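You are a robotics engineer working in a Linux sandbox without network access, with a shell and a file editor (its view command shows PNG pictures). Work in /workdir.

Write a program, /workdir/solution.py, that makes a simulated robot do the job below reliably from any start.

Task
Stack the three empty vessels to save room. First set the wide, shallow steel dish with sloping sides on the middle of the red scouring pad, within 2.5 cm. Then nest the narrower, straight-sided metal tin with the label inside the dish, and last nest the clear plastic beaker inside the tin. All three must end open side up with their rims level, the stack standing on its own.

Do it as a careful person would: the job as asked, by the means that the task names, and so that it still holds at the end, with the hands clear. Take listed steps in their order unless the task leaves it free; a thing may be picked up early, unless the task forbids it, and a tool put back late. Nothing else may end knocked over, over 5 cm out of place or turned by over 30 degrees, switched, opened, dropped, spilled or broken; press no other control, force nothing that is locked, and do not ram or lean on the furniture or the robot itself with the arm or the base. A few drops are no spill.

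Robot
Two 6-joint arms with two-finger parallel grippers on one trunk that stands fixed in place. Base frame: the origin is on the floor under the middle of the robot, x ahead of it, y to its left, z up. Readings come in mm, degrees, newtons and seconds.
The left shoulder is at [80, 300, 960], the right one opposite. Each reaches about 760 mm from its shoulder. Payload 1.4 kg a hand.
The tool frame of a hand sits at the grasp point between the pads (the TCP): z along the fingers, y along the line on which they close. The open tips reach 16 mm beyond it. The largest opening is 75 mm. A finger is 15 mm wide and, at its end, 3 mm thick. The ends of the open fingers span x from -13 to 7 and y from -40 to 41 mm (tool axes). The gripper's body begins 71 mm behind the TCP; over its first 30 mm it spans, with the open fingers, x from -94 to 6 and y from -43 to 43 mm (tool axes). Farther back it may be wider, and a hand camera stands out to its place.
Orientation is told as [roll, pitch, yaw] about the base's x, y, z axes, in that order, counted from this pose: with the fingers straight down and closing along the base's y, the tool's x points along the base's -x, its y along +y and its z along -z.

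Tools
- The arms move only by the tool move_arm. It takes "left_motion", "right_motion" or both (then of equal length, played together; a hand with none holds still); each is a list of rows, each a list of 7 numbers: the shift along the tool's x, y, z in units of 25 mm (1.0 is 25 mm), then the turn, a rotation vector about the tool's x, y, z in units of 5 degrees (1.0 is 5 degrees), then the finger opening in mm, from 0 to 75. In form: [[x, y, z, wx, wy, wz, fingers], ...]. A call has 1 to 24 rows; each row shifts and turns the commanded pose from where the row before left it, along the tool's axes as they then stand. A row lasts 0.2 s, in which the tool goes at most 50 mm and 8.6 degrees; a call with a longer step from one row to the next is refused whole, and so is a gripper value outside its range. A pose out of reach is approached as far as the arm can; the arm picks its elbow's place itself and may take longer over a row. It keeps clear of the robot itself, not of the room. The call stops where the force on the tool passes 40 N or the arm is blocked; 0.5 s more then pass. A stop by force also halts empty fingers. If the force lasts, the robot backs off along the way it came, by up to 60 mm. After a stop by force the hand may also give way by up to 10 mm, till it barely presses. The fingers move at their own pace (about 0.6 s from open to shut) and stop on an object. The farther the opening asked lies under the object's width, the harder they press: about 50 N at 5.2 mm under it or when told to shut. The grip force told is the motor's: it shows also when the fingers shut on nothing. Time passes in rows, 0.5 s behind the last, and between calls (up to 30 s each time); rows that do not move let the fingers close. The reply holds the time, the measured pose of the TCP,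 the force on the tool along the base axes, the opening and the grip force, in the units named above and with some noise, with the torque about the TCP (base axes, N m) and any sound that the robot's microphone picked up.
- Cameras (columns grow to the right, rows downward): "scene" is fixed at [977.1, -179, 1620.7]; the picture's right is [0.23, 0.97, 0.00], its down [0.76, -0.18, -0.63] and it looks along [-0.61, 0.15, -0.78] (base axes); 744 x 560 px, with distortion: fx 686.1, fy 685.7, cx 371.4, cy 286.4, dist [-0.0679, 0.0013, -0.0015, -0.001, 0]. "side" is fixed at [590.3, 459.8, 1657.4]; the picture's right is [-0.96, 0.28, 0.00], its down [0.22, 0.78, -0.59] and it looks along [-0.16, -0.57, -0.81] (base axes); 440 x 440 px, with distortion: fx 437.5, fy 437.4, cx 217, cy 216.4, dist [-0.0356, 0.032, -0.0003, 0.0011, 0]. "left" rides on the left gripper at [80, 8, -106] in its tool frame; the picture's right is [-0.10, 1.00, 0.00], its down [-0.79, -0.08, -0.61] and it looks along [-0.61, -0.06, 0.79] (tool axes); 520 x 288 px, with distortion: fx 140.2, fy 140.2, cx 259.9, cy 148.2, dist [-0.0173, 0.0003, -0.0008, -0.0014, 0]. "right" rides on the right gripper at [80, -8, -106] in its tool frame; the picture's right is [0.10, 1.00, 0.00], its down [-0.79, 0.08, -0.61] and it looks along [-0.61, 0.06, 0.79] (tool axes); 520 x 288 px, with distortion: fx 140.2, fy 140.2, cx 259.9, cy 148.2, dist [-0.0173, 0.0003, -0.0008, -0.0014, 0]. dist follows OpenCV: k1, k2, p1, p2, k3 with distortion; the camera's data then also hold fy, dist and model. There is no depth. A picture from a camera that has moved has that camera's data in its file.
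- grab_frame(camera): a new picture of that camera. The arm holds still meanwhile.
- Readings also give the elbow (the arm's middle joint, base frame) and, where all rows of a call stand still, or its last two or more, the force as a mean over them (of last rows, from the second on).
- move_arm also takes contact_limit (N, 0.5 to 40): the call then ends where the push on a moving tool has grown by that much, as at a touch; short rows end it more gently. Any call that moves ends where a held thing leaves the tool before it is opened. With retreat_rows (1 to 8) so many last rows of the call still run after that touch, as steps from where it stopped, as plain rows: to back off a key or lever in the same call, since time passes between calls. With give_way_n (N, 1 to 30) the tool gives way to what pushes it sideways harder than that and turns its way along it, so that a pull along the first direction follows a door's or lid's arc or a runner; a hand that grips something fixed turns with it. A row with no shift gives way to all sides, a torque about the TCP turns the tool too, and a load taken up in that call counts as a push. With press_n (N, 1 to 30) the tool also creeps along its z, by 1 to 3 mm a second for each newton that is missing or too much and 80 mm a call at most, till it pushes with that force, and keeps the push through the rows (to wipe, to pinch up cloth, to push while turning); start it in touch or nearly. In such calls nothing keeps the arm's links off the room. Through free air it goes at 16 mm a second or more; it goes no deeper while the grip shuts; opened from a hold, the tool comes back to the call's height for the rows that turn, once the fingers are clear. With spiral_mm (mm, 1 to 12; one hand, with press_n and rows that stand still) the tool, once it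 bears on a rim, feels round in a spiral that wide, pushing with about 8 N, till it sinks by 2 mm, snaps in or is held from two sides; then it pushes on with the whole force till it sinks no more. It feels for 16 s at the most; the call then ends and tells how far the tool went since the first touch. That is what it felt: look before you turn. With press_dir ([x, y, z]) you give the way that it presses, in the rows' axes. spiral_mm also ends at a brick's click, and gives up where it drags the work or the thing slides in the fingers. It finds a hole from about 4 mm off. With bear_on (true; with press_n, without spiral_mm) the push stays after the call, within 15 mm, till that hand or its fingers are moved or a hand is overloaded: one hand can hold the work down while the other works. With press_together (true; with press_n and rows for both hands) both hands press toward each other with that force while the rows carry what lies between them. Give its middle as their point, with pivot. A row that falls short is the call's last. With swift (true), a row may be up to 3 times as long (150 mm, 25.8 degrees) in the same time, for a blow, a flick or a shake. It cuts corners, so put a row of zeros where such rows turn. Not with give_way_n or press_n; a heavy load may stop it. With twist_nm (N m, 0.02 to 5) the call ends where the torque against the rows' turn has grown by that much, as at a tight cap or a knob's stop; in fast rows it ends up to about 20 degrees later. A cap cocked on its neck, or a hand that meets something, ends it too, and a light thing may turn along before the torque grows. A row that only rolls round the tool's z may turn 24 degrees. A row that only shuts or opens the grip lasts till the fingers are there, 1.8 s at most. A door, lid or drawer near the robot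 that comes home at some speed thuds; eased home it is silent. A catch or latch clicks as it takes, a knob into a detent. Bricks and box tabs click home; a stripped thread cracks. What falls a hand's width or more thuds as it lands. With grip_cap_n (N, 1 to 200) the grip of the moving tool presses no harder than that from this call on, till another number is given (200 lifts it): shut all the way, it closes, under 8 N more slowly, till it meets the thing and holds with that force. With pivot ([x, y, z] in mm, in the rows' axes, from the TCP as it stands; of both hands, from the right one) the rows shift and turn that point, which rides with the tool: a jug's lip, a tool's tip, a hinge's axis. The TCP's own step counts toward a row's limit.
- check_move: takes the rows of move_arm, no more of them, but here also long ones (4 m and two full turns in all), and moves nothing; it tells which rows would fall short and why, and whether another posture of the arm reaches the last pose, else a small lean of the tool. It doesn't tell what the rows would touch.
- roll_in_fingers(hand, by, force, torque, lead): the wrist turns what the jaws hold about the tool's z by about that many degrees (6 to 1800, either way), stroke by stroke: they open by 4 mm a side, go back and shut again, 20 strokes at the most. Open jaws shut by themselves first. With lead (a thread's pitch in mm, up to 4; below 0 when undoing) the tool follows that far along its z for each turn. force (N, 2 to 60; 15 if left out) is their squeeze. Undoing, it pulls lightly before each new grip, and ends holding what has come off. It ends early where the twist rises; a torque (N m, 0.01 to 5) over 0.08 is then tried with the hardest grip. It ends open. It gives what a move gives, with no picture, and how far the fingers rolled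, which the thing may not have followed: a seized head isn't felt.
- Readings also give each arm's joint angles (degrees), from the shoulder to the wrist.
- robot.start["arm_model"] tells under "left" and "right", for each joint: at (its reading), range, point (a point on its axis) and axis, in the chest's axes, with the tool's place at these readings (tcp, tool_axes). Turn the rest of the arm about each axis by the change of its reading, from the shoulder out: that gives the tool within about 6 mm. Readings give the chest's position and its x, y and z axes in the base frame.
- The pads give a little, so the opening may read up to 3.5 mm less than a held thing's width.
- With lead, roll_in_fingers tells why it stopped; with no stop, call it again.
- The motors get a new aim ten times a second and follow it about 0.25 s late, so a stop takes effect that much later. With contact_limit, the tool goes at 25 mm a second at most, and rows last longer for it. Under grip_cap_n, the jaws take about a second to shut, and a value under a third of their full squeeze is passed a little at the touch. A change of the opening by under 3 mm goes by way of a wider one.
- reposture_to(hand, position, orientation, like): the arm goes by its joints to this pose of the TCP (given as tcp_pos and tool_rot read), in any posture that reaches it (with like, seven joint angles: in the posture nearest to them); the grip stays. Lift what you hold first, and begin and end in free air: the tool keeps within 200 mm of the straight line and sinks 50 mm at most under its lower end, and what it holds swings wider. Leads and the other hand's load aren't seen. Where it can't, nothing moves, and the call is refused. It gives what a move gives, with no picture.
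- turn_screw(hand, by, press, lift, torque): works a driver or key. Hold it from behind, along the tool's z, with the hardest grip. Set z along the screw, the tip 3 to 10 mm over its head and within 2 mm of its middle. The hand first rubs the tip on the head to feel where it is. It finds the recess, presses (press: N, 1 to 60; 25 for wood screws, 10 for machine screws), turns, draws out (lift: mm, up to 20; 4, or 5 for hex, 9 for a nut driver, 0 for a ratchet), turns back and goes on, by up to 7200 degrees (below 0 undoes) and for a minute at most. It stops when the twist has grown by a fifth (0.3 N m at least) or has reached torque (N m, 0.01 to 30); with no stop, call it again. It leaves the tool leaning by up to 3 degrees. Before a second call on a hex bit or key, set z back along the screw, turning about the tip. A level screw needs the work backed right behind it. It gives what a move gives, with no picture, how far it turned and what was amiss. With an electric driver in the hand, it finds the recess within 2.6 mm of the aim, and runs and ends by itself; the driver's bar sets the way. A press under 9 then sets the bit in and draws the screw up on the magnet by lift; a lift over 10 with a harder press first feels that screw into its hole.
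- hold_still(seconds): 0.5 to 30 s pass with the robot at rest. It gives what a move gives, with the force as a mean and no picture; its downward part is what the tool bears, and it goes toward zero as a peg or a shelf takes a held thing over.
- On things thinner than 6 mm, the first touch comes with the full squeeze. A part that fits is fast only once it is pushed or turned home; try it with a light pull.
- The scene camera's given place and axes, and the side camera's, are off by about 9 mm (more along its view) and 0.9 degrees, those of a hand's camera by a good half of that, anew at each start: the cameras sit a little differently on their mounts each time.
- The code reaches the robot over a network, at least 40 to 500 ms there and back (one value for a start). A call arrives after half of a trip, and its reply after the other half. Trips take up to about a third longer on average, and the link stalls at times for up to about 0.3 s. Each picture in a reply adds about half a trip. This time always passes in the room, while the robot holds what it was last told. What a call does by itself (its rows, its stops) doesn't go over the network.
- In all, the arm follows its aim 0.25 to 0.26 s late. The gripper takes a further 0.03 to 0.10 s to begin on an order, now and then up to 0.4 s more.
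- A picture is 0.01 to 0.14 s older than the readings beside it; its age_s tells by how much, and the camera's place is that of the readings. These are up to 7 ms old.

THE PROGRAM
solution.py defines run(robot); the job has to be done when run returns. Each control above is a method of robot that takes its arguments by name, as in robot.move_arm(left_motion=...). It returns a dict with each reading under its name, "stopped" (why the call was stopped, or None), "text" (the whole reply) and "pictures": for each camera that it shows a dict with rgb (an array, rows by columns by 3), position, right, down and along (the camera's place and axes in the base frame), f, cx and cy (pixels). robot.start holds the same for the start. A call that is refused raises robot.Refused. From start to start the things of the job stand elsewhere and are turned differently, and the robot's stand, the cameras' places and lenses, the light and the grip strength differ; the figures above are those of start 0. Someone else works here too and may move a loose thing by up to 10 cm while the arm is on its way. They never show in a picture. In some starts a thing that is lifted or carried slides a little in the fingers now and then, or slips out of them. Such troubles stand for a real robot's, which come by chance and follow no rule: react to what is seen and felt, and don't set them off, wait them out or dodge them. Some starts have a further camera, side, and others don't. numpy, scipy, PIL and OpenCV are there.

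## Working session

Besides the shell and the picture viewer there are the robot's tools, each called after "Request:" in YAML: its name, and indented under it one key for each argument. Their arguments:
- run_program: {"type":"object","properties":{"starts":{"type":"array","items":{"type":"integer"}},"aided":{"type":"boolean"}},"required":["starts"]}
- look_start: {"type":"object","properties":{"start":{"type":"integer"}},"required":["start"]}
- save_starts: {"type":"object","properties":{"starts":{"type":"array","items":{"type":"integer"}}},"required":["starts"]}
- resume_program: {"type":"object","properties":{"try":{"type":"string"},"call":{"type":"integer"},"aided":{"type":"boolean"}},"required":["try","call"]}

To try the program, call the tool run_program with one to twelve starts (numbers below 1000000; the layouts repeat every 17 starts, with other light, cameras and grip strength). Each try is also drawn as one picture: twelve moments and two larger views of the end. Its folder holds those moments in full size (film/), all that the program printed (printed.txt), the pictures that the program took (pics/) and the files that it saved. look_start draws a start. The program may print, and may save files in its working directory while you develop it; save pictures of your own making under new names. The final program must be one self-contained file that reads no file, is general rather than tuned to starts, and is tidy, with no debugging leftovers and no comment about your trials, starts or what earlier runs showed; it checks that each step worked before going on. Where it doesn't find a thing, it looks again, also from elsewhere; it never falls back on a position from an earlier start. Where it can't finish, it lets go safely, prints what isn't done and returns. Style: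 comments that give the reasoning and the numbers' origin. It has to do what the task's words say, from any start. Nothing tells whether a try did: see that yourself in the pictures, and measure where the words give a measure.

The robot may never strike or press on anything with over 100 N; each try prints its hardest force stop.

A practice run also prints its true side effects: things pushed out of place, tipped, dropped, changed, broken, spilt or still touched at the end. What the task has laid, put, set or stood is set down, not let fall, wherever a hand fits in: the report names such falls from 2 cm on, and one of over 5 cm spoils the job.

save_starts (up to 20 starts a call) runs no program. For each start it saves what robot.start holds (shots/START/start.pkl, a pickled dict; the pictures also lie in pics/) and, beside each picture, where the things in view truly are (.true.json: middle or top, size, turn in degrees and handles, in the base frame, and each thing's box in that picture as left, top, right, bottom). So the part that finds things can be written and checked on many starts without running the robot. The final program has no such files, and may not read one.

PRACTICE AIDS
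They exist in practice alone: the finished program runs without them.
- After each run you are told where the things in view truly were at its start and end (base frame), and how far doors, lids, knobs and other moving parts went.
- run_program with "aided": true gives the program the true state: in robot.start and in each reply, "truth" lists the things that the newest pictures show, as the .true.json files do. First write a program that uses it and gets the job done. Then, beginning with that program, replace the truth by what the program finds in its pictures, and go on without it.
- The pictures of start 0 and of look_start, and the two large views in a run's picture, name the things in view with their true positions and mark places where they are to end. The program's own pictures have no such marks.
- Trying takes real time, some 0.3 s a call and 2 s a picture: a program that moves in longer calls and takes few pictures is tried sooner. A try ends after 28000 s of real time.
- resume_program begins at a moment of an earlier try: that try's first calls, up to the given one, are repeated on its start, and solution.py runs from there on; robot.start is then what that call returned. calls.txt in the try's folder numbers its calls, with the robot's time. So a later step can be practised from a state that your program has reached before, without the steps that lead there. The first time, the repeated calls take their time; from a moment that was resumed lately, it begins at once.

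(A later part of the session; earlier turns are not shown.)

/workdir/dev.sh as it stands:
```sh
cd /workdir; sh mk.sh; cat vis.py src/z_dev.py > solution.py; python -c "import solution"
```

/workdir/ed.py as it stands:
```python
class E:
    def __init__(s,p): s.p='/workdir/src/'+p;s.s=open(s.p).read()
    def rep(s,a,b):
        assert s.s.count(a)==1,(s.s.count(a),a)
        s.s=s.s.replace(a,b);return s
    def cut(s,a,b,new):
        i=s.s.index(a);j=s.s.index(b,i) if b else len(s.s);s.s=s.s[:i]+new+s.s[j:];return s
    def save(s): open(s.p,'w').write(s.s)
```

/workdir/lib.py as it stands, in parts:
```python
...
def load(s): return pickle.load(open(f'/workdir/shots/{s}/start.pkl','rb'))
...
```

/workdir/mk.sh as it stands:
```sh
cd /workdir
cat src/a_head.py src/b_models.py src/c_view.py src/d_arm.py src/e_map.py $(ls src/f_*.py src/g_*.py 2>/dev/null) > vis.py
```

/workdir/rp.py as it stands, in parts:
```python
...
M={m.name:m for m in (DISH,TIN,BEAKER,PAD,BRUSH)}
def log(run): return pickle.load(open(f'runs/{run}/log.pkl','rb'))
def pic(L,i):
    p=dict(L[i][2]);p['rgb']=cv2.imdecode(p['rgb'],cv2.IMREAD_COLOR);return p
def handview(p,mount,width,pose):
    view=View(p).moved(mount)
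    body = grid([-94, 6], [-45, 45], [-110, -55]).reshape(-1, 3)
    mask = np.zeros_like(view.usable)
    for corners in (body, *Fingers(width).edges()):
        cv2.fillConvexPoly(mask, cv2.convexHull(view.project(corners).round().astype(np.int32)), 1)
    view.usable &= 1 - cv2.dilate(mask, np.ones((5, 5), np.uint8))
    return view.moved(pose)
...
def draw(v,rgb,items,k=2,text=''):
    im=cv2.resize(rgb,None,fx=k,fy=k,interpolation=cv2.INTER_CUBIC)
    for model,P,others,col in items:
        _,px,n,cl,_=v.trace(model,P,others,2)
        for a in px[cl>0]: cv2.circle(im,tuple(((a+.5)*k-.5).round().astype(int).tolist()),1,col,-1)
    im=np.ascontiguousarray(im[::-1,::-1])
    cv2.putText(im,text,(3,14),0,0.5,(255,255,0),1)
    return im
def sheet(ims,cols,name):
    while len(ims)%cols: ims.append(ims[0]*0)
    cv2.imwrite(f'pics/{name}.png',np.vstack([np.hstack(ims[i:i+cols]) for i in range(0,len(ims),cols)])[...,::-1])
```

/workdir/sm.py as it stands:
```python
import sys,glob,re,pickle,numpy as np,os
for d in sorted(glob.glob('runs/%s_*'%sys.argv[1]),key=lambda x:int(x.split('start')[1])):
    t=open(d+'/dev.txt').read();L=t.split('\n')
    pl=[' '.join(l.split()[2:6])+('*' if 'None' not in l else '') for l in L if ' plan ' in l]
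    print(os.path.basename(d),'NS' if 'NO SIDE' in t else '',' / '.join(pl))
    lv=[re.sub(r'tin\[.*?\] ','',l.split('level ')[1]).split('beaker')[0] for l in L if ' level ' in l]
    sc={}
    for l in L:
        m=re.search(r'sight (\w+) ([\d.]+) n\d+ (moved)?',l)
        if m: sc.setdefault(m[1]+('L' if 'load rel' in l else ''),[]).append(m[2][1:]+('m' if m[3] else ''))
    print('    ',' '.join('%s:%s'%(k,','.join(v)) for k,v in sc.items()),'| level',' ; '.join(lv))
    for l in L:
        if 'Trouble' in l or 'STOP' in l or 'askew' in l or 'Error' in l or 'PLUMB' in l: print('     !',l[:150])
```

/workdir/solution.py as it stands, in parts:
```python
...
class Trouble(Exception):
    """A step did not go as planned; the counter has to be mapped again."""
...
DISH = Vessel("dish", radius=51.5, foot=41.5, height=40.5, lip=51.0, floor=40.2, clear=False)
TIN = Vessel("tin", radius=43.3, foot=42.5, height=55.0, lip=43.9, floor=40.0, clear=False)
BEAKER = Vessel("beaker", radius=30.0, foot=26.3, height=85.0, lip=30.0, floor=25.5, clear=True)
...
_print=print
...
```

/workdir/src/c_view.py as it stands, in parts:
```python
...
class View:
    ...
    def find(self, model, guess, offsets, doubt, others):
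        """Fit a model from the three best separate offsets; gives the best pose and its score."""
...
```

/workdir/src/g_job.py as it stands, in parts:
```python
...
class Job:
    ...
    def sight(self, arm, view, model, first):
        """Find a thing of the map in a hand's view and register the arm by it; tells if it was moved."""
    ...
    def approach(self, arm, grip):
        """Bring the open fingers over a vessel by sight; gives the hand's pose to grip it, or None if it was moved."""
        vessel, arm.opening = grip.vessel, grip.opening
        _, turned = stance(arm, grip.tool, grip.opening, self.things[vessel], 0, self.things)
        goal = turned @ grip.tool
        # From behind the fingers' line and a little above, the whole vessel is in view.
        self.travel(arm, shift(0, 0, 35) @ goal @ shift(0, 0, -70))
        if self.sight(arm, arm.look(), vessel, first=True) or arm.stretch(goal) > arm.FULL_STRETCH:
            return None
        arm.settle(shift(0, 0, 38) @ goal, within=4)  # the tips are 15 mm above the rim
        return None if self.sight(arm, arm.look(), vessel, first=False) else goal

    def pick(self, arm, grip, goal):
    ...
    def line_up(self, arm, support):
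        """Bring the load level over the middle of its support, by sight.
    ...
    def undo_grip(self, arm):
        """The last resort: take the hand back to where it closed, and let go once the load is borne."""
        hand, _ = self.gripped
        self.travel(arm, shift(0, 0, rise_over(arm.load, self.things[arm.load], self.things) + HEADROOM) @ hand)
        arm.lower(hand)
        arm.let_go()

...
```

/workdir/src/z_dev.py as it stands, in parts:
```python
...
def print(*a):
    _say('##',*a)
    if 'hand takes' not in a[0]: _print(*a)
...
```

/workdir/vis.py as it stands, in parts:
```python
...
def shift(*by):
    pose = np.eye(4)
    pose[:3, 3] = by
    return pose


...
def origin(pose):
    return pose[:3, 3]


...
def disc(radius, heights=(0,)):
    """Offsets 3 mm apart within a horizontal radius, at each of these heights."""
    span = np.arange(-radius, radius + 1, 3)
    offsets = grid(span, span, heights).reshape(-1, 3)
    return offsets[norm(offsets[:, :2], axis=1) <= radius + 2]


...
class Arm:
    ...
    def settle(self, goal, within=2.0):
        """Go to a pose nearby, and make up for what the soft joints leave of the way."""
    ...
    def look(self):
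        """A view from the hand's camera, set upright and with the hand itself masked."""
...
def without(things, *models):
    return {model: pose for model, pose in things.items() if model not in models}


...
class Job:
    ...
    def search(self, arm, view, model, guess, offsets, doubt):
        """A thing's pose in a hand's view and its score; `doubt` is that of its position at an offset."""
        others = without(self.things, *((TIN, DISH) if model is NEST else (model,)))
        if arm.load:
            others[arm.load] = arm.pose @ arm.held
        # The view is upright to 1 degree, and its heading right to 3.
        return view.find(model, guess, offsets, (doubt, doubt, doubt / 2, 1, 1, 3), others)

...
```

```bash
cd /workdir && python sm.py 016; grep -n -B12 -A14 "does not see" runs/016_start76/dev.txt | cut -c1-230
```

```text
016_start70  dish left 1 40 / tin right 1 55 / tin right 1 55 / beaker left 0 40
     dish:.58,.64 padL:.91 tin:.72,.67,.66,.66 dishL:.79,.80,.77,.78,.78,.77 beaker:.52,.45 tinL:.51,.49,.48 | level 0.65 tilt 1.9 nest 0.63 [-5.  2.  2.] t2  ; 0.52 tilt 1.7 nest 0.58 [-5.  4.  2.] t1 
     !  104.3 STOPPED stopped in row 9 (right hand): the held thing left the tool; the commanded pose is now the measured one
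     !  104.3 ## Trouble: the right arm was stopped in row 9 (right hand): the held thing left the tool; the commanded pose is now the measured one.
016_start71  dish left -1 45 / tin right 1 60 / beaker left 0 55
     dish:.53,.56 padL:.95 tin:.69,.60 dishL:.67,.66 beaker:.59,.41 tinL:.59,.62,.64 | level 0.55 tilt 2.6 nest 0.60 [-9.  3.  2.] t1  ; 0.49 tilt 1.0 nest 0.55 [-8.  1.  1.] t1 
016_start72 NS dish right 1 45 / tin right 1 55 / tin right 1 45 / beaker right 0 55
     dish:.50,.57 padL:.87 tin:.71,.64,.77,.64 dishL:.84,.83 beaker:.66,.71 tinL:.63,.60,.56 | level 0.60 tilt 0.7 nest 0.62 [ 2.  3. -0.] t1  ; 0.48 tilt 0.9 nest 0.55 [-0.  1.  1.] t1 
     !  109.2 STOPPED stopped in row 9 (right hand): the held thing left the tool; the commanded pose is now the measured one
     !  109.2 ## Trouble: the right arm was stopped in row 9 (right hand): the held thing left the tool; the commanded pose is now the measured one.
016_start73 NS dish left -1 50 / tin right 1 40* / tin left -1 45 / beaker left 0 65
     dish:.54,.55 padL:.91 tin:.61,.63,.72,.68 dishL:.83,.81,.80 beaker:.81,.83 tinL:.61,.52,.44 | level 0.53 tilt 1.9 nest 0.61 [-1. -3.  1.] t1  ; 0.38 tilt 1.9 nest 0.54 [-10.  -0.   6.] t1 
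016_start74  dish right 1 40 / tin right 1 50 / beaker right 0 55
     dish:.48,.61 padL:.85 tin:.67,.61 dishL:.77,.72,.73 beaker:.68,.61 tinL:.56,.50,.53 | level 0.56 tilt 0.5 nest 0.60 [ 3. -1. -4.] t1  ; 0.40 tilt 0.8 nest 0.51 [-2.  2. -1.] t2 
016_start75  dish right 1 45 / tin right -1 50 / beaker left 0 40
     dish:.50,.57 padL:.86 tin:.72,.60 dishL:.69,.71,.72 beaker:.62,.48 tinL:.52,.46 | level 0.53 tilt 0.9 nest 0.61 [ 0. -4.  4.] t1  ; 0.44 tilt 1.8 nest 0.58 [ 0.  0. -2.] t0 
016_start76  dish left -1 50 / dish right -1 40 / tin right -1 55 / beaker left 0 45
     dish:.46,.55,.55 padL:.85 tin:.70,.57 dishL:.73,.72 beaker:.60,.54 tinL:.43,.44 | level 0.59 tilt 2.7 nest 0.47 [ 1.  4. -4.] t3  ; 0.41 tilt 3.2 nest 0.42 [-7.  4.  8.] t2 
     !   54.0 ## Trouble: the left camera does not see the dish.
016_start77  dish right 1 40 / tin right -1 40 / beaker right 0 50
     dish:.47,.50 padL:.90 tin:.76,.69 dishL:.81,.74,.77 beaker:.75,.61 tinL:.55,.49,.53 | level 0.53 tilt 1.0 nest 0.55 [-0.  5. -4.] t1  ; 0.38 tilt 1.4 nest 0.46 [-3.  3. -3.] t1 
016_start78  dish left -1 50 / tin left -1 55 / beaker left 0 45
     dish:.49,.55 padL:.87 tin:.76,.70 dishL:.63,.65,.66,.68,.69,.69 beaker:.77,.70 tinL:.43,.41 | level 0.54 tilt 4.1 nest 0.46 [-3. -3.  2.] t3  ; 0.39 tilt 0.8 nest 0.45 [-7. -0.  4.] t3 
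016_start79 NS dish right -1 40 / dish right 1 40 / tin right 1 40 / beaker left 0 55
     dish:.42,.53m,.51,.58 padL:.80 tin:.75,.71 dishL:.77,.77 beaker:.60,.55 tinL:.61,.64,.59 | level 0.67 tilt 1.1 nest 0.63 [ 9. -2.  0.] t1  ; 0.55 tilt 0.6 nest 0.56 [ 9. -2. -1.] t0 
3-   9.1   went left [ 0.2  0.4 -2.4] 0.7
4-   9.1 mount left 0.81 [-1.6  4.5 -1.1]
5-  13.5   went left [ 0.7 -0.5  1.5] 0.6
6-  16.4   went right [-1.8 -1.5 -2.8] 0.7
7-  16.4 mount right 0.79 [-1.1 -2.9 -2.1]
8-  20.8   went right [0.6 0.3 1.6] 0.5
9-  20.8 survey pad[574, 71, 808] t0.0 dish[554, -82, 840] t0.0 tin[445, -285, 855] t0.0 beaker[555, 250, 885] t0.0 brush[584, 356, 834] t0.0
10-  20.8   true pad[571, 74, 800, 809] t0 dish[550, -80, 800, 841] t0 tin[440, -281, 800, 855] t0 beaker[551, 254, 800, 885] t0 brush[570, 370, 800, 834] t0
11-  20.8 plan dish left -1 50 None
12-  47.8   went left [ 2.   1.1 -3.6] 0.4
13-  47.8  sight dish 0.46 n6  corr [ 0.8 -6.1  3.7] [0. 0. 0.] off [ 1. -6.  4.] [-2.4 -1.7  2.4]  dish[550, -80, 800, 841] t0
14-  54.0   settle n1 [-0.3  0.8  0. ] 0.3 st462
15:  54.0 ## Trouble: the left camera does not see the dish.
16-  59.1   fingers 60.1 -> 60.0 moved [-0.1 -0.2  0.2] dish[485, -29, 800, 841] t0 tin[440, -281, 800, 855] t0 beaker[551, 254, 800, 885] t0
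17-  66.8   went left [-1.3 -1.1 -1.8] 0.2
18-  70.5   went left [-1.1  1.4 -0.3] 0.2
19-  70.5 mount left 0.76 [-1.7  4.5 -0.8]
20-  75.7   went left [0.8 0.1 2.7] 0.6
21-  79.5   went right [ 1.7 -0.2 -3.2] 0.5
22-  79.5 mount right 0.85 [-1.  -2.9 -2.8]
23-  84.7   went right [-1.3  0.5  0.2] 0.5
24-  84.7 survey pad[574, 71, 808] t0.0 dish[489, -32, 840] t0.0 tin[444, -284, 855] t0.0 beaker[555, 250, 885] t0.0 brush[584, 356, 834] t0.0
25-  84.7   true pad[571, 74, 800, 809] t0 dish[485, -29, 800, 841] t0 tin[440, -281, 800, 855] t0 beaker[551, 254, 800, 885] t0 brush[570, 370, 800, 834] t0
26-  84.7 plan dish right -1 40 None
27- 112.7   went right [ 1.9 -1.2 -3.1] 0.7
28- 112.7  sight dish 0.55 n3  corr [-0.8 -6.4  0.1] [ 0.  0. -0.] off [-1. -6.  0.] [ 1.6 -1.2 -1.2]  dish[485, -29, 800, 841] t0
29- 116.6   settle n1 [-1.   1.1  0.4] 0.2 st391
```

```bash
cd /workdir && for d in runs/01[0-46]_* runs/00[5-9]_*; do [ -f $d/dev.txt ] && grep -q "held thing left" $d/dev.txt && { echo $d; grep -B7 -m1 "STOPPED.*held thing left" $d/dev.txt | grep -E "plan|fingers|load|STOPPED|went" | cut -c1-170; grep -m1 -B30 "STOPPED.*held thing left" $d/dev.txt | grep plan | tail -1; grep -A3 -m1 "STOPPED.*held thing left" $d/dev.txt | grep fingers | cut -c1-170; }; done; echo; cat runs/01[0-46]_*/dev.txt | grep "plan tin" | awk '{print $4,$5,$6}' | sort | uniq -c
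```

```text
runs/010_start14
  86.5   fingers 0 -> 5.5 moved [2.  0.5 1.8] dish[570, 66, 809, 850] t0 tin[642, -332, 799, 859] t2 beaker[479, 238, 800, 885] t0
  88.3 ## Trouble: the tin is not in the fingers.
  89.3 STOPPED stopped in row 1 (right hand): the held thing left the tool; the commanded pose is now the measured one
  71.5 plan tin right -1 50 None
  90.6   fingers 0 -> 0.0 moved [0.  0.  0.1] dish[570, 66, 809, 850] t0 tin[638, -325, 800, 855] t0 beaker[479, 238, 800, 885] t0
  92.0   fingers 20.0 -> 19.9 moved [-0.9 -0.3 -0.8] dish[570, 66, 809, 850] t0 tin[638, -325, 800, 855] t0 beaker[479, 238, 800, 885] t0
runs/011_start44
  37.0   fingers 0 -> 5.9 moved [ 1.6 -0.9  0.6] dish[651, 79, 800, 841] t0 tin[584, -73, 800, 858] t1 beaker[636, 372, 800, 885] t0
  39.4  load 0.62 w 5.7 d [-2.4  1.2  4.1] [ 0.1 -1.4  1.4] tin[581, -70, 840, 900] t2
  41.7 STOPPED stopped in row 8 (left hand): the held thing left the tool; the commanded pose is now the measured one
  12.8 plan tin left 1 50 [592.  68. 855.]
  42.9   fingers 0 -> 0.0 moved [-0.1 -0.4  0.1] dish[651, 79, 800, 841] t0 tin[585, -40, 800, 855] t0 beaker[636, 372, 800, 885] t0
  46.3   fingers 20.0 -> 19.9 moved [0.7 0.7 0.1] dish[651, 79, 800, 841] t0 tin[585, -40, 800, 855] t0 beaker[636, 372, 800, 885] t0
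runs/014_start51
  94.7   fingers 0 -> 4.6 moved [ 0.4 -0.1  0.3] dish[569, 80, 809, 850] t0 tin[567, -290, 800, 858] t2 beaker[570, 225, 800, 885] t0
  96.6 ## Trouble: the tin is not in the fingers.
  97.7 STOPPED stopped in row 1 (right hand): the held thing left the tool; the commanded pose is now the measured one
  78.3 plan tin right -1 50 None
  99.0   fingers 0 -> 0.0 moved [0.  0.  0.1] dish[569, 80, 809, 850] t0 tin[563, -289, 800, 855] t0 beaker[570, 225, 800, 885] t0
 102.1   fingers 20.0 -> 19.9 moved [ 0.  -0.2  0. ] dish[569, 80, 809, 850] t0 tin[563, -289, 800, 855] t0 beaker[570, 225, 800, 885] t0
runs/014_start53
 106.0   fingers 0 -> 6.0 moved [2.2 0.9 2.5] dish[511, 176, 809, 850] t0 tin[658, -227, 800, 858] t2 beaker[556, 330, 800, 885] t0
 107.8  load 0.52 w 5.8 d [-2.2 -2.5  1.5] [-1.3 -3.4 -0.3] tin[655, -228, 815, 875] t2
 110.5 STOPPED stopped in row 9 (right hand): the held thing left the tool; the commanded pose is now the measured one
  80.7 plan tin right -1 55 None
 111.8   fingers 0 -> 0.0 moved [ 0.1 -0.5  0. ] dish[511, 176, 809, 850] t0 tin[643, -196, 800, 855] t0 beaker[556, 330, 800, 885] t0
 114.9   fingers 20.0 -> 19.9 moved [0.  0.  0.1] dish[511, 176, 809, 850] t0 tin[643, -196, 800, 855] t0 beaker[556, 330, 800, 885] t0
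runs/016_start70
  99.8   fingers 0 -> 5.8 moved [ 1.3 -0.1  1.4] dish[511, 173, 809, 850] t0 tin[654, -222, 800, 857] t1 beaker[556, 330, 800, 885] t0
 101.6  load 0.60 w 5.8 d [-4.1  3.1 -0.9] [-0.3 -4.4  3.5] tin[650, -223, 817, 876] t2
 104.3 STOPPED stopped in row 9 (right hand): the held thing left the tool; the commanded pose is now the measured one
  73.5 plan tin right 1 55 None
 105.4   fingers 0 -> 0.0 moved [ 0.1 -0.2  0. ] dish[511, 173, 809, 850] t0 tin[644, -187, 800, 855] t0 beaker[556, 330, 800, 885] t0
 108.3   fingers 20.0 -> 20.0 moved [0.3 0.4 0.7] dish[511, 173, 809, 850] t0 tin[644, -187, 800, 855] t0 beaker[556, 330, 800, 885] t0
runs/016_start72
 104.0   fingers 0 -> 5.9 moved [ 0.   0.1 -0.5] dish[588, -76, 809, 850] t0 tin[679, -445, 800, 857] t1 beaker[559, 90, 800, 885] t0
 106.0  load 0.63 w 5.5 d [-2.3  2.2 -0.6] [ 0.5 -4.5  0.6] tin[675, -444, 817, 874] t1
 109.2 STOPPED stopped in row 9 (right hand): the held thing left the tool; the commanded pose is now the measured one
  84.0 plan tin right 1 55 None
 110.5   fingers 0 -> 0.0 moved [ 0.  -0.7  0.2] dish[588, -76, 809, 850] t0 tin[661, -401, 800, 855] t0 beaker[559, 90, 800, 885] t0
 113.8   fingers 20.0 -> 20.0 moved [0.4 0.  0.5] dish[588, -76, 809, 850] t0 tin[661, -401, 800, 855] t0 beaker[559, 90, 800, 885] t0

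      4 left -1 40
      3 left -1 45
      1 left -1 55
      3 left 1 40
      2 left 1 45
      2 left 1 50
      1 left 1 55
      1 right -1 40
      1 right -1 45
      7 right -1 50
      7 right -1 55
      5 right -1 60
     10 right 1 40
      4 right 1 45
      5 right 1 50
      9 right 1 55
      1 right 1 60
```

```bash
cd /workdir && cat > e1.py <<'EOF'
from ed import E
E('g_job.py').rep('''        hand, _ = self.gripped
''','''        hand, arm.offset = self.gripped
''').save()
EOF
python e1.py && sh dev.sh && cat >> solution.py <<'EOF'

# one-off test of the last-resort paths
_cnt={}
_stack=Job.stack
def _st(self,arm,support):
    n=_cnt[arm.load.name]=_cnt.get(arm.load.name,0)+1
    if n==1 and arm.load is DISH:
        self.line_up(arm,support);raise Trouble('test: put back')
    if n==1 and arm.load is TIN:
        self.line_up(arm,support);Job.put_back=Job.undo_grip;raise Trouble('test: undo grip')
    if n==1 and arm.load is BEAKER:
        self.line_up(arm,support);raise KeyError('test')
    return _stack(self,arm,support)
Job.stack=_st
_run2=run
def run(robot):
    try: _run2(robot)
    except KeyError: _print('test ended')
EOF
```

```text
(no output)
```

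Request:
run_program:
  starts: [80,81]
  aided: true

```text
start 80: the program ran to its end; ended at 478 s after 211 calls; force stops 0; side effects: none; picture: runs/017_start80/film.png
truly, at the start (base frame, mm): weighing dish middle [615.0, -294.0, 820.0], turned -159.0 degrees; scouring pad middle [603.0, -88.0, 805.0], turned -180.0 degrees; scrap tin middle [705.0, -438.0, 828.0], turned 177.0 degrees; degreaser beaker middle [698.0, 92.0, 843.0], turned -74.0 degrees; nail brush middle [625.0, 215.0, 817.0], turned -90.0 degrees; jaws drawer middle [702.0, 185.0, 687.0], slid to 0.0 (shut 0.0, open 420.0); green start button middle [786.0, -435.0, 850.0], slid to -0.0 (shut 0.0, open 4.0); black stop button middle [786.0, -485.0, 850.0], slid to -0.0 (shut 0.0, open 4.0)
truly, at the end (base frame, mm): weighing dish middle [614.0, -89.0, 829.0], turned -128.0 degrees; scouring pad middle [604.0, -88.0, 804.0], turned -179.0 degrees; scrap tin middle [615.0, -88.0, 853.0], turned -162.0 degrees; degreaser beaker middle [700.0, 93.0, 843.0], turned -74.0 degrees; nail brush middle [625.0, 215.0, 817.0], turned -90.0 degrees
truly, parts that move: jaws drawer slides from 0 (shut) to 420 (open) mm: 0 at the start, 0 to 0 on the way, 0 at the end; green start button slides from 0 (shut) to 4 (open) mm: -0 at the start, -0 to -0 on the way, -0 at the end; black stop button slides from 0 (shut) to 4 (open) mm: -0 at the start, -0 to -0 on the way, -0 at the end; blue count clear button slides from 0 (shut) to 4 (open) mm: -0 at the start, -0 to -0 on the way, -0 at the end; cell light switch turns from 0 (shut) to 90 (open) degrees: 90 at the start, 90 to 90 on the way, 90 at the end; console emergency stop slides from 0 (shut) to 8 (open)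 mm: 0 at the start, 0 to 0 on the way, 0 at the end; narrow cupboard door turns from 0 (shut) to 100 (open) degrees: 0 at the start, 0 to 0 on the way, 0 at the end; collets drawer slides from 0 (shut) to 420 (open) mm: 0 at the start, 0 to 0 on the way, 0 at the end
Trouble: test: put back.
Trouble: test: undo grip.
Trouble: the left camera does not see the beaker.
Trouble: the left camera does not see the beaker.
test ended

start 81: the program ran to its end; ended at 411 s after 169 calls; force stops 0; side effects: none; picture: runs/017_start81/film.png
truly, at the start (base frame, mm): weighing dish middle [579.0, -160.0, 820.0], turned 67.0 degrees; scouring pad middle [618.0, 0.0, 805.0], turned 158.0 degrees; scrap tin middle [630.0, -419.0, 828.0], turned 43.0 degrees; degreaser beaker middle [589.0, 131.0, 843.0], turned -13.0 degrees; nail brush middle [575.0, 269.0, 817.0], turned -90.0 degrees; jaws drawer middle [652.0, 185.0, 687.0], slid to 0.0 (shut 0.0, open 420.0); green start button middle [736.0, -435.0, 850.0], slid to -0.0 (shut 0.0, open 4.0); black stop button middle [736.0, -485.0, 850.0], slid to -0.0 (shut 0.0, open 4.0); blue count clear button middle [736.0, -535.0, 850.0], slid to -0.0 (shut 0.0, open 4.0); collets drawer middle [652.0, 185.0, 557.0], slid to 0.0 (shut 0.0, open 420.0)
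truly, at the end (base frame, mm): weighing dish middle [628.0, 9.0, 829.0], turned 68.0 degrees; scouring pad middle [619.0, 1.0, 804.0], turned 158.0 degrees; scrap tin middle [628.0, 10.0, 853.0], turned 107.0 degrees; degreaser beaker middle [593.0, 128.0, 843.0], turned -13.0 degrees; nail brush middle [575.0, 269.0, 817.0], turned -90.0 degrees; green start button middle [736.0, -435.0, 850.0], slid to -0.0 (shut 0.0, open 4.0); black stop button middle [736.0, -485.0, 850.0], slid to -0.0 (shut 0.0, open 4.0)
truly, parts that move: jaws drawer slides from 0 (shut) to 420 (open) mm: 0 at the start, 0 to 0 on the way, 0 at the end; green start button slides from 0 (shut) to 4 (open) mm: -0 at the start, -0 to -0 on the way, -0 at the end; black stop button slides from 0 (shut) to 4 (open) mm: -0 at the start, -0 to -0 on the way, -0 at the end; blue count clear button slides from 0 (shut) to 4 (open) mm: -0 at the start, -0 to -0 on the way, -0 at the end; collets drawer slides from 0 (shut) to 420 (open) mm: 0 at the start, 0 to 0 on the way, 0 at the end; cell light switch turns from 0 (shut) to 90 (open) degrees: 90 at the start, 90 to 90 on the way, 90 at the end; narrow cupboard door turns from 0 (shut) to 100 (open) degrees: 0 at the start, 0 to 0 on the way, 0 at the end; console emergency stop slides from 0 (shut) to 8 (open) mm: 0 at the start, 0 to 0 on the way, 0 at the end
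Trouble: test: put back.
Trouble: test: undo grip.
test ended
```

```bash
cd /workdir && python sm.py 017; grep -n -B7 -A1 "does not see" runs/017_start80/dev.txt | cut -c1-210; grep -n -A8 "plan beaker" runs/017_start80/dev.txt | tail -9 | cut -c1-200; cat rp.py | head -60; ls runs/017_start80/pics | tail -30 | tr '\n' ' '
```

```text
017_start80  dish right 1 40 / dish right 1 40 / tin right -1 55 / tin right 1 60 / beaker left 0 70 / beaker left 0 70 / beaker left 0 70
     dish:.36,.48,.40,.48 padL:.87,.88 tin:.68,.55,.67,.55 dishL:.78,.77,.73,.64,.65,.66 beaker:.54,.55,.59,.30 tinL:.55,.51,.32,.45 | level 0.57 tilt 3.7 nest 0.50 [-3. -1.  0.] t3  ; 0.56 tilt 4.4 nest 0.50 [-6. -2.  2.] t3  ; 0.56 tilt 4.4 nest 0.49 [-5. -2.  2.] t3 
     !   71.0 ## Trouble: test: put back.
     !  199.8 ## Trouble: test: undo grip.
     !  317.5 ## Trouble: the left camera does not see the beaker.
     !  371.9 ## Trouble: the left camera does not see the beaker.
     !     self.line_up(arm,support);raise KeyError('test')
     ! KeyError: 'test'
017_start81  dish right -1 45 / dish right -1 45 / tin right 1 55 / tin right 1 55 / beaker left 0 55
     dish:.49,.56,.50,.57 padL:.81,.81 tin:.70,.62,.71,.61 dishL:.67,.61,.66,.66 beaker:.68,.60 tinL:.51,.58,.55 | level 0.59 tilt 2.1 nest 0.51 [ -6. -14.  14.] t2 
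     !   70.5 ## Trouble: test: put back.
     !  223.2 ## Trouble: test: undo grip.
     !     self.line_up(arm,support);raise KeyError('test')
     ! KeyError: 'test'
130- 305.4   went right [ 0.8 -2.1 -1.5] 0.3
131- 309.2   went right [ 0.7 -0.6  2.3] 0.6
132- 309.2 level 0.57 tilt 3.7 nest 0.50 [-3. -1.  0.] tin[615, -88, 822, 884] t3 beaker[698, 92, 800, 885] t0
133- 309.2 plan beaker left 0 70 None
134- 314.0   went left [-1.3  0.4 -2.1] 0.6
135- 314.0  sight beaker 0.54 n3  corr [-11.5   1.6   0.5] [ 0. -0. -0.] off [-12.   2.   1.] [ 3.6 -0.4 -1.9]  beaker[698, 92, 800, 885] t0
136- 317.5   settle n1 [1.4 0.3 0.6] 0.0 st462
137: 317.5 ## Trouble: the left camera does not see the beaker.
138- 321.3   fingers 72 -> 72.0 moved [-0.5  0.5 -1.4] dish[614, -89, 809, 850] t0 tin[615, -88, 822, 884] t3 beaker[698, 92, 800, 885] t0
--
148- 360.3   went right [-0.2  0.3 -2.8] 0.5
149- 364.0   went right [0.1 0.2 1.9] 0.3
150- 364.0 level 0.56 tilt 4.4 nest 0.50 [-6. -2.  2.] tin[615, -88, 822, 884] t3 beaker[698, 92, 800, 885] t0
151- 364.0 plan beaker left 0 70 None
152- 368.5   went left [-0.6 -0.8 -5.1] 0.7
153- 368.5  sight beaker 0.55 n3  corr [-11.8   0.9   0.6] [-0. -0.  0.] off [-12.   1.   1.] [ 2.7 -0.7 -2.1]  beaker[698, 92, 800, 885] t0
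154- 371.9   settle n1 [-0.1 -0.2 -0.8] 0.2 st462
155: 371.9 ## Trouble: the left camera does not see the beaker.
156- 376.1   fingers 72 -> 72.0 moved [0.1 0.1 0.2] dish[614, -89, 809, 850] t0 tin[615, -88, 822, 884] t3 beaker[698, 92, 800, 885] t0
169: 425.1 plan beaker left 0 70 None
170- 430.2   went left [-0.6 -1.8 -7.2] 0.7
171- 430.2  sight beaker 0.59 n3  corr [-11.8  -0.9   0.8] [-0. -0.  0.] off [-12.  -1.   1.] [ 2.1 -0.7 -2.4]  beaker[698, 92, 800, 885] t0
172- 433.6   settle n1 [ 1.2 -0.1  1.3] 0.2 st462
173- 433.6  sight beaker 0.30 n6  corr [ 3.4 -4.4  0. ] [-0.  0. -0.] off [-8. -5.  1.] [ 2.  -0.7 -2.2]  beaker[698, 92, 800, 885] t0
174- 433.6 ## The left hand takes the beaker to the tin.
175- 439.5   settle n3 [-0.3 -0.7 -2.8] 0.4 st455
176- 441.5   settle n0 [-0.7 -0.4 -0.7] 0.2 st450
177- 442.9   fingers 0 -> 59.4 moved [0.1 0.1 0. ] dish[614, -89, 809, 850] t0 tin[615, -88, 822, 884] t3 beaker[698, 93, 800, 886] t0
import pickle,glob
from vis import *
NM={'dish':'weighing dish','tin':'scrap tin','beaker':'degreaser beaker','pad':'scouring pad','brush':'nail brush'}
M={m.name:m for m in (DISH,TIN,BEAKER,PAD,BRUSH)}
def log(run): return pickle.load(open(f'runs/{run}/log.pkl','rb'))
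def pic(L,i):
    p=dict(L[i][2]);p['rgb']=cv2.imdecode(p['rgb'],cv2.IMREAD_COLOR);return p
def handview(p,mount,width,pose):
    view=View(p).moved(mount)
    body = grid([-94, 6], [-45, 45], [-110, -55]).reshape(-1, 3)
    mask = np.zeros_like(view.usable)
    for corners in (body, *Fingers(width).edges()):
        cv2.fillConvexPoly(mask, cv2.convexHull(view.project(corners).round().astype(np.int32)), 1)
    view.usable &= 1 - cv2.dilate(mask, np.ones((5, 5), np.uint8))
    return view.moved(pose)
def tpose(T,name):
    x=T[NM[name]];return shift(x['centre'][0],x['centre'][1],x['foot_top_z'][1])
def draw(v,rgb,items,k=2,text=''):
    im=cv2.resize(rgb,None,fx=k,fy=k,interpolation=cv2.INTER_CUBIC)
    for model,P,others,col in items:
        _,px,n,cl,_=v.trace(model,P,others,2)
        for a in px[cl>0]: cv2.circle(im,tuple(((a+.5)*k-.5).round().astype(int).tolist()),1,col,-1)
    im=np.ascontiguousarray(im[::-1,::-1])
    cv2.putText(im,text,(3,14),0,0.5,(255,255,0),1)
    return im
def sheet(ims,cols,name):
    while len(ims)%cols: ims.append(ims[0]*0)
    cv2.imwrite(f'pics/{name}.png',np.vstack([np.hstack(ims[i:i+cols]) for i in range(0,len(ims),cols)])[...,::-1])
193_left.json 193_left.png 200_left.json 200_left.png 201_left.json 201_left.png 204_right.json 204_right.png 205_right.json 205_right.png 207_side.json 207_side.png 208_scene.json 208_scene.png 211_right.json 211_right.png 214_left.json 214_left.png 216_left.json 216_left.png 224_left.json 224_left.png 226_left.json 226_left.png 229_left.json 229_left.png 231_left.json 231_left.png 233_left.json 233_left.png 
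```

```bash
cd /workdir && export OMP_NUM_THREADS=1 && cat > t_x.py <<'EOF'
from rp import *
import sys
L=log(sys.argv[1]);ims=[]
for e in L:
    if e[0]=='sight' and e[3]==sys.argv[2]:
        _,i,hand,name,first,vp,ap,mount,width,things,load,held,T=e
        p=pic(L,i);v=handview(p,mount,width,vp);th={M[k]:x for k,x in things.items()}
        others=without(th,M[name]);known=th[M[name]]
        pose,s=v.find(M[name],known,disc(36 if first else 12,(-8,0,8)),(8,8,4,1,1,3),others)
        ims.append(draw(v,p['rgb'],[(M[name],pose,others,(255,0,0))],text='%.2f %s'%(s,(origin(pose)-origin(known)).round())))
sheet(ims[:4],2,'x')
EOF
python t_x.py 017_start80 beaker
```

```text
(no output)
```

View /workdir/pics/x.png

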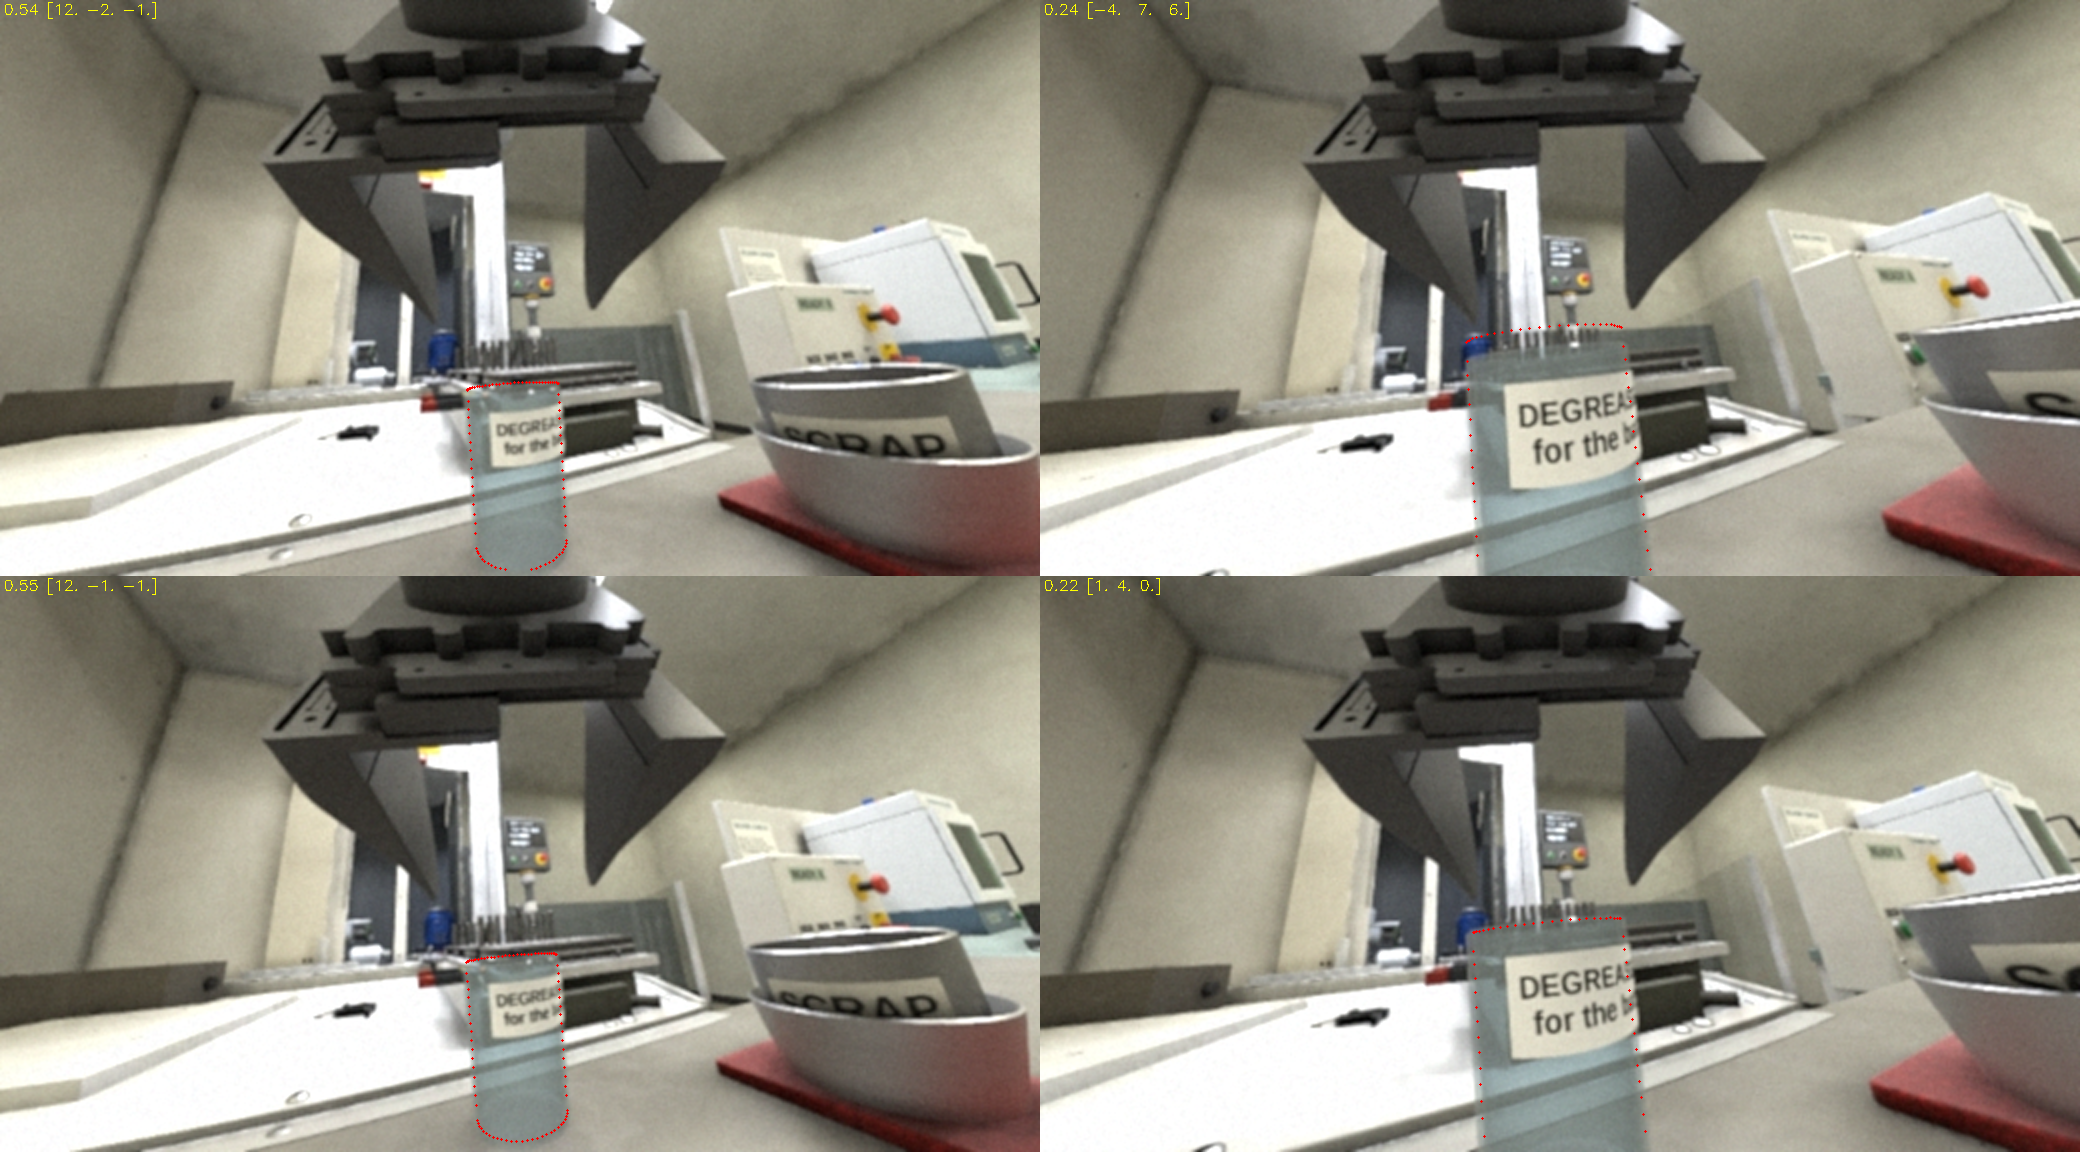

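```bash
cd /workdir && cat > t_y.py <<'EOF'
import glob,re,numpy as np
R={}
for f in glob.glob('runs/01[2-7]_*/dev.txt'):
    prev=None
    for l in open(f):
        if ' plan ' in l: prev=None;pitch=l.split()[5]
        m=re.search(r'sight (\w+) ([\d.]+) n\d+ (moved)? corr \[(.*?)\]',l)
        if m and 'load rel' not in l:
            if prev==m[1] and not m[3]: R.setdefault(m[1],[]).append([float(m[2]),float(pitch),*map(float,m[4].split())])
            prev=m[1]
for k,v in R.items():
    v=np.array(v);print(k,len(v),'score min %.2f'%v[:,0].min(),'rms',np.sqrt((v[:,2:]**2).mean(0)).round(1),'max',abs(v[:,2:]).max(0))
v=np.array(R['beaker'])
for p in np.unique(v[:,1]): print(p,np.sort(v[v[:,1]==p,0]))
EOF
python t_y.py
```

```text
dish 49 score min 0.40 rms [1.6 2.1 1.2] max [4.5 4.9 2.5]
tin 65 score min 0.35 rms [1.  2.2 1. ] max [3.  5.3 5.5]
beaker 46 score min 0.29 rms [3.7 2.9 2.1] max [14.1  6.   9.2]
40.0 [0.29 0.42 0.44 0.44 0.45 0.48 0.48 0.5  0.52 0.62 0.67 0.72]
45.0 [0.42 0.54 0.61 0.63 0.68 0.7 ]
50.0 [0.5  0.56 0.61 0.62 0.65 0.67]
55.0 [0.41 0.41 0.44 0.45 0.5  0.51 0.55 0.6  0.61 0.63 0.64 0.71]
65.0 [0.42 0.49 0.7  0.83]
70.0 [0.3  0.54 0.55 0.7  0.72 0.78]
```

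```bash
cd /workdir && cat > t_y.py <<'EOF'
import glob,re,numpy as np
rows=[]
for f in sorted(glob.glob('runs/01[2-7]_*/dev.txt')):
    S=[];name=None
    for l in open(f):
        if ' plan ' in l: S=[];name=l.split()[2];pitch=l.split()[5]
        if name!='beaker': continue
        m=re.search(r'sight (\w+) ([\d.]+) n\d+ (moved)? corr \[(.*?)\]',l)
        if m and 'load rel' not in l: S.append((m[2],np.array(m[4].split(),float)))
        m=re.search(r' load ([\d.]+) w ([\d.]+) d \[(.*?)\]',l)
        if m and len(S)==2:
            d=np.array(m[3].split(),float);rows.append((np.linalg.norm(S[1][1]),f.split('/')[1],pitch,S[0][0],S[1][0],S[1][1],m[1],d));S=[]
rows.sort(key=lambda r:-r[0])
for r in rows[:12]: print(*r[1:])
D=np.array([r[-1] for r in rows]);print(D.mean(0).round(1),D.std(0).round(1),abs(D).max(0))
EOF
python t_y.py
```

```text
014_start50 40 0.30 0.29 [-14.1   6.   -9.2] 0.44 [-1.3 -1.4 -0. ]
013_start35 70 0.68 0.55 [7.  3.  0.5] 0.72 [-0.3  0.1 -0.4]
016_start73 65 0.81 0.83 [ 6.3 -1.6 -1.9] 0.81 [ 0.2  0.5 -2.2]
015_start64 55 0.49 0.44 [ 5.6 -3.1 -1.3] 0.41 [-0.2 -0.  -7.6]
014_start55 55 0.73 0.63 [ 5.8  2.3 -1.8] 0.80 [-3.2  0.4  4.4]
015_start62 55 0.73 0.50 [-2.5 -5.8 -1. ] 0.65 [-0.7  0.5 -5.2]
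016_start79 55 0.60 0.55 [-1.3 -5.1 -3.2] 0.63 [ 3.3  0.5 -3. ]
013_start46 65 0.54 0.49 [ 2.3 -5.6  0.8] 0.64 [ 0.2 -0.1 -0. ]
013_start40 55 0.65 0.64 [ 5.1  2.9 -1.4] 0.76 [1.6 0.1 0.6]
013_start45 50 0.71 0.65 [-4.3 -4.2  0.3] 0.70 [ 2.8 -0.1 -5.2]
016_start77 50 0.75 0.61 [ 4.3  3.7 -1.9] 0.73 [ 2.5  0.5 -0.1]
015_start69 70 0.79 0.72 [ 5.4  2.5 -0.6] 0.76 [ 2.5  0.1 -1.9]
[ 1.4 -0.  -1.6] [1.7 0.5 3.4] [5.6 1.4 7.9]
```

```bash
cd /workdir && cat > e1.py <<'EOF'
from ed import E
E('g_job.py').rep('''        arm.settle(shift(0, 0, 38) @ goal, within=4)  # the tips are 15 mm above the rim
        return None if self.sight(arm, arm.look(), vessel, first=False) else goal
''','''        stand_off = arm.pose
        arm.settle(shift(0, 0, 38) @ goal, within=4)  # the tips are 15 mm above the rim
        try:
            moved = self.sight(arm, arm.look(), vessel, first=False)
        except Trouble:
            # From so near, the vessel's foot is out of the picture, and all of it if it has been moved.
            arm.settle(stand_off, within=4)
            moved = self.sight(arm, arm.look(), vessel, first=False)
        return None if moved else goal
''').save()
EOF
python e1.py && sh dev.sh
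```

```text
(no output)
```

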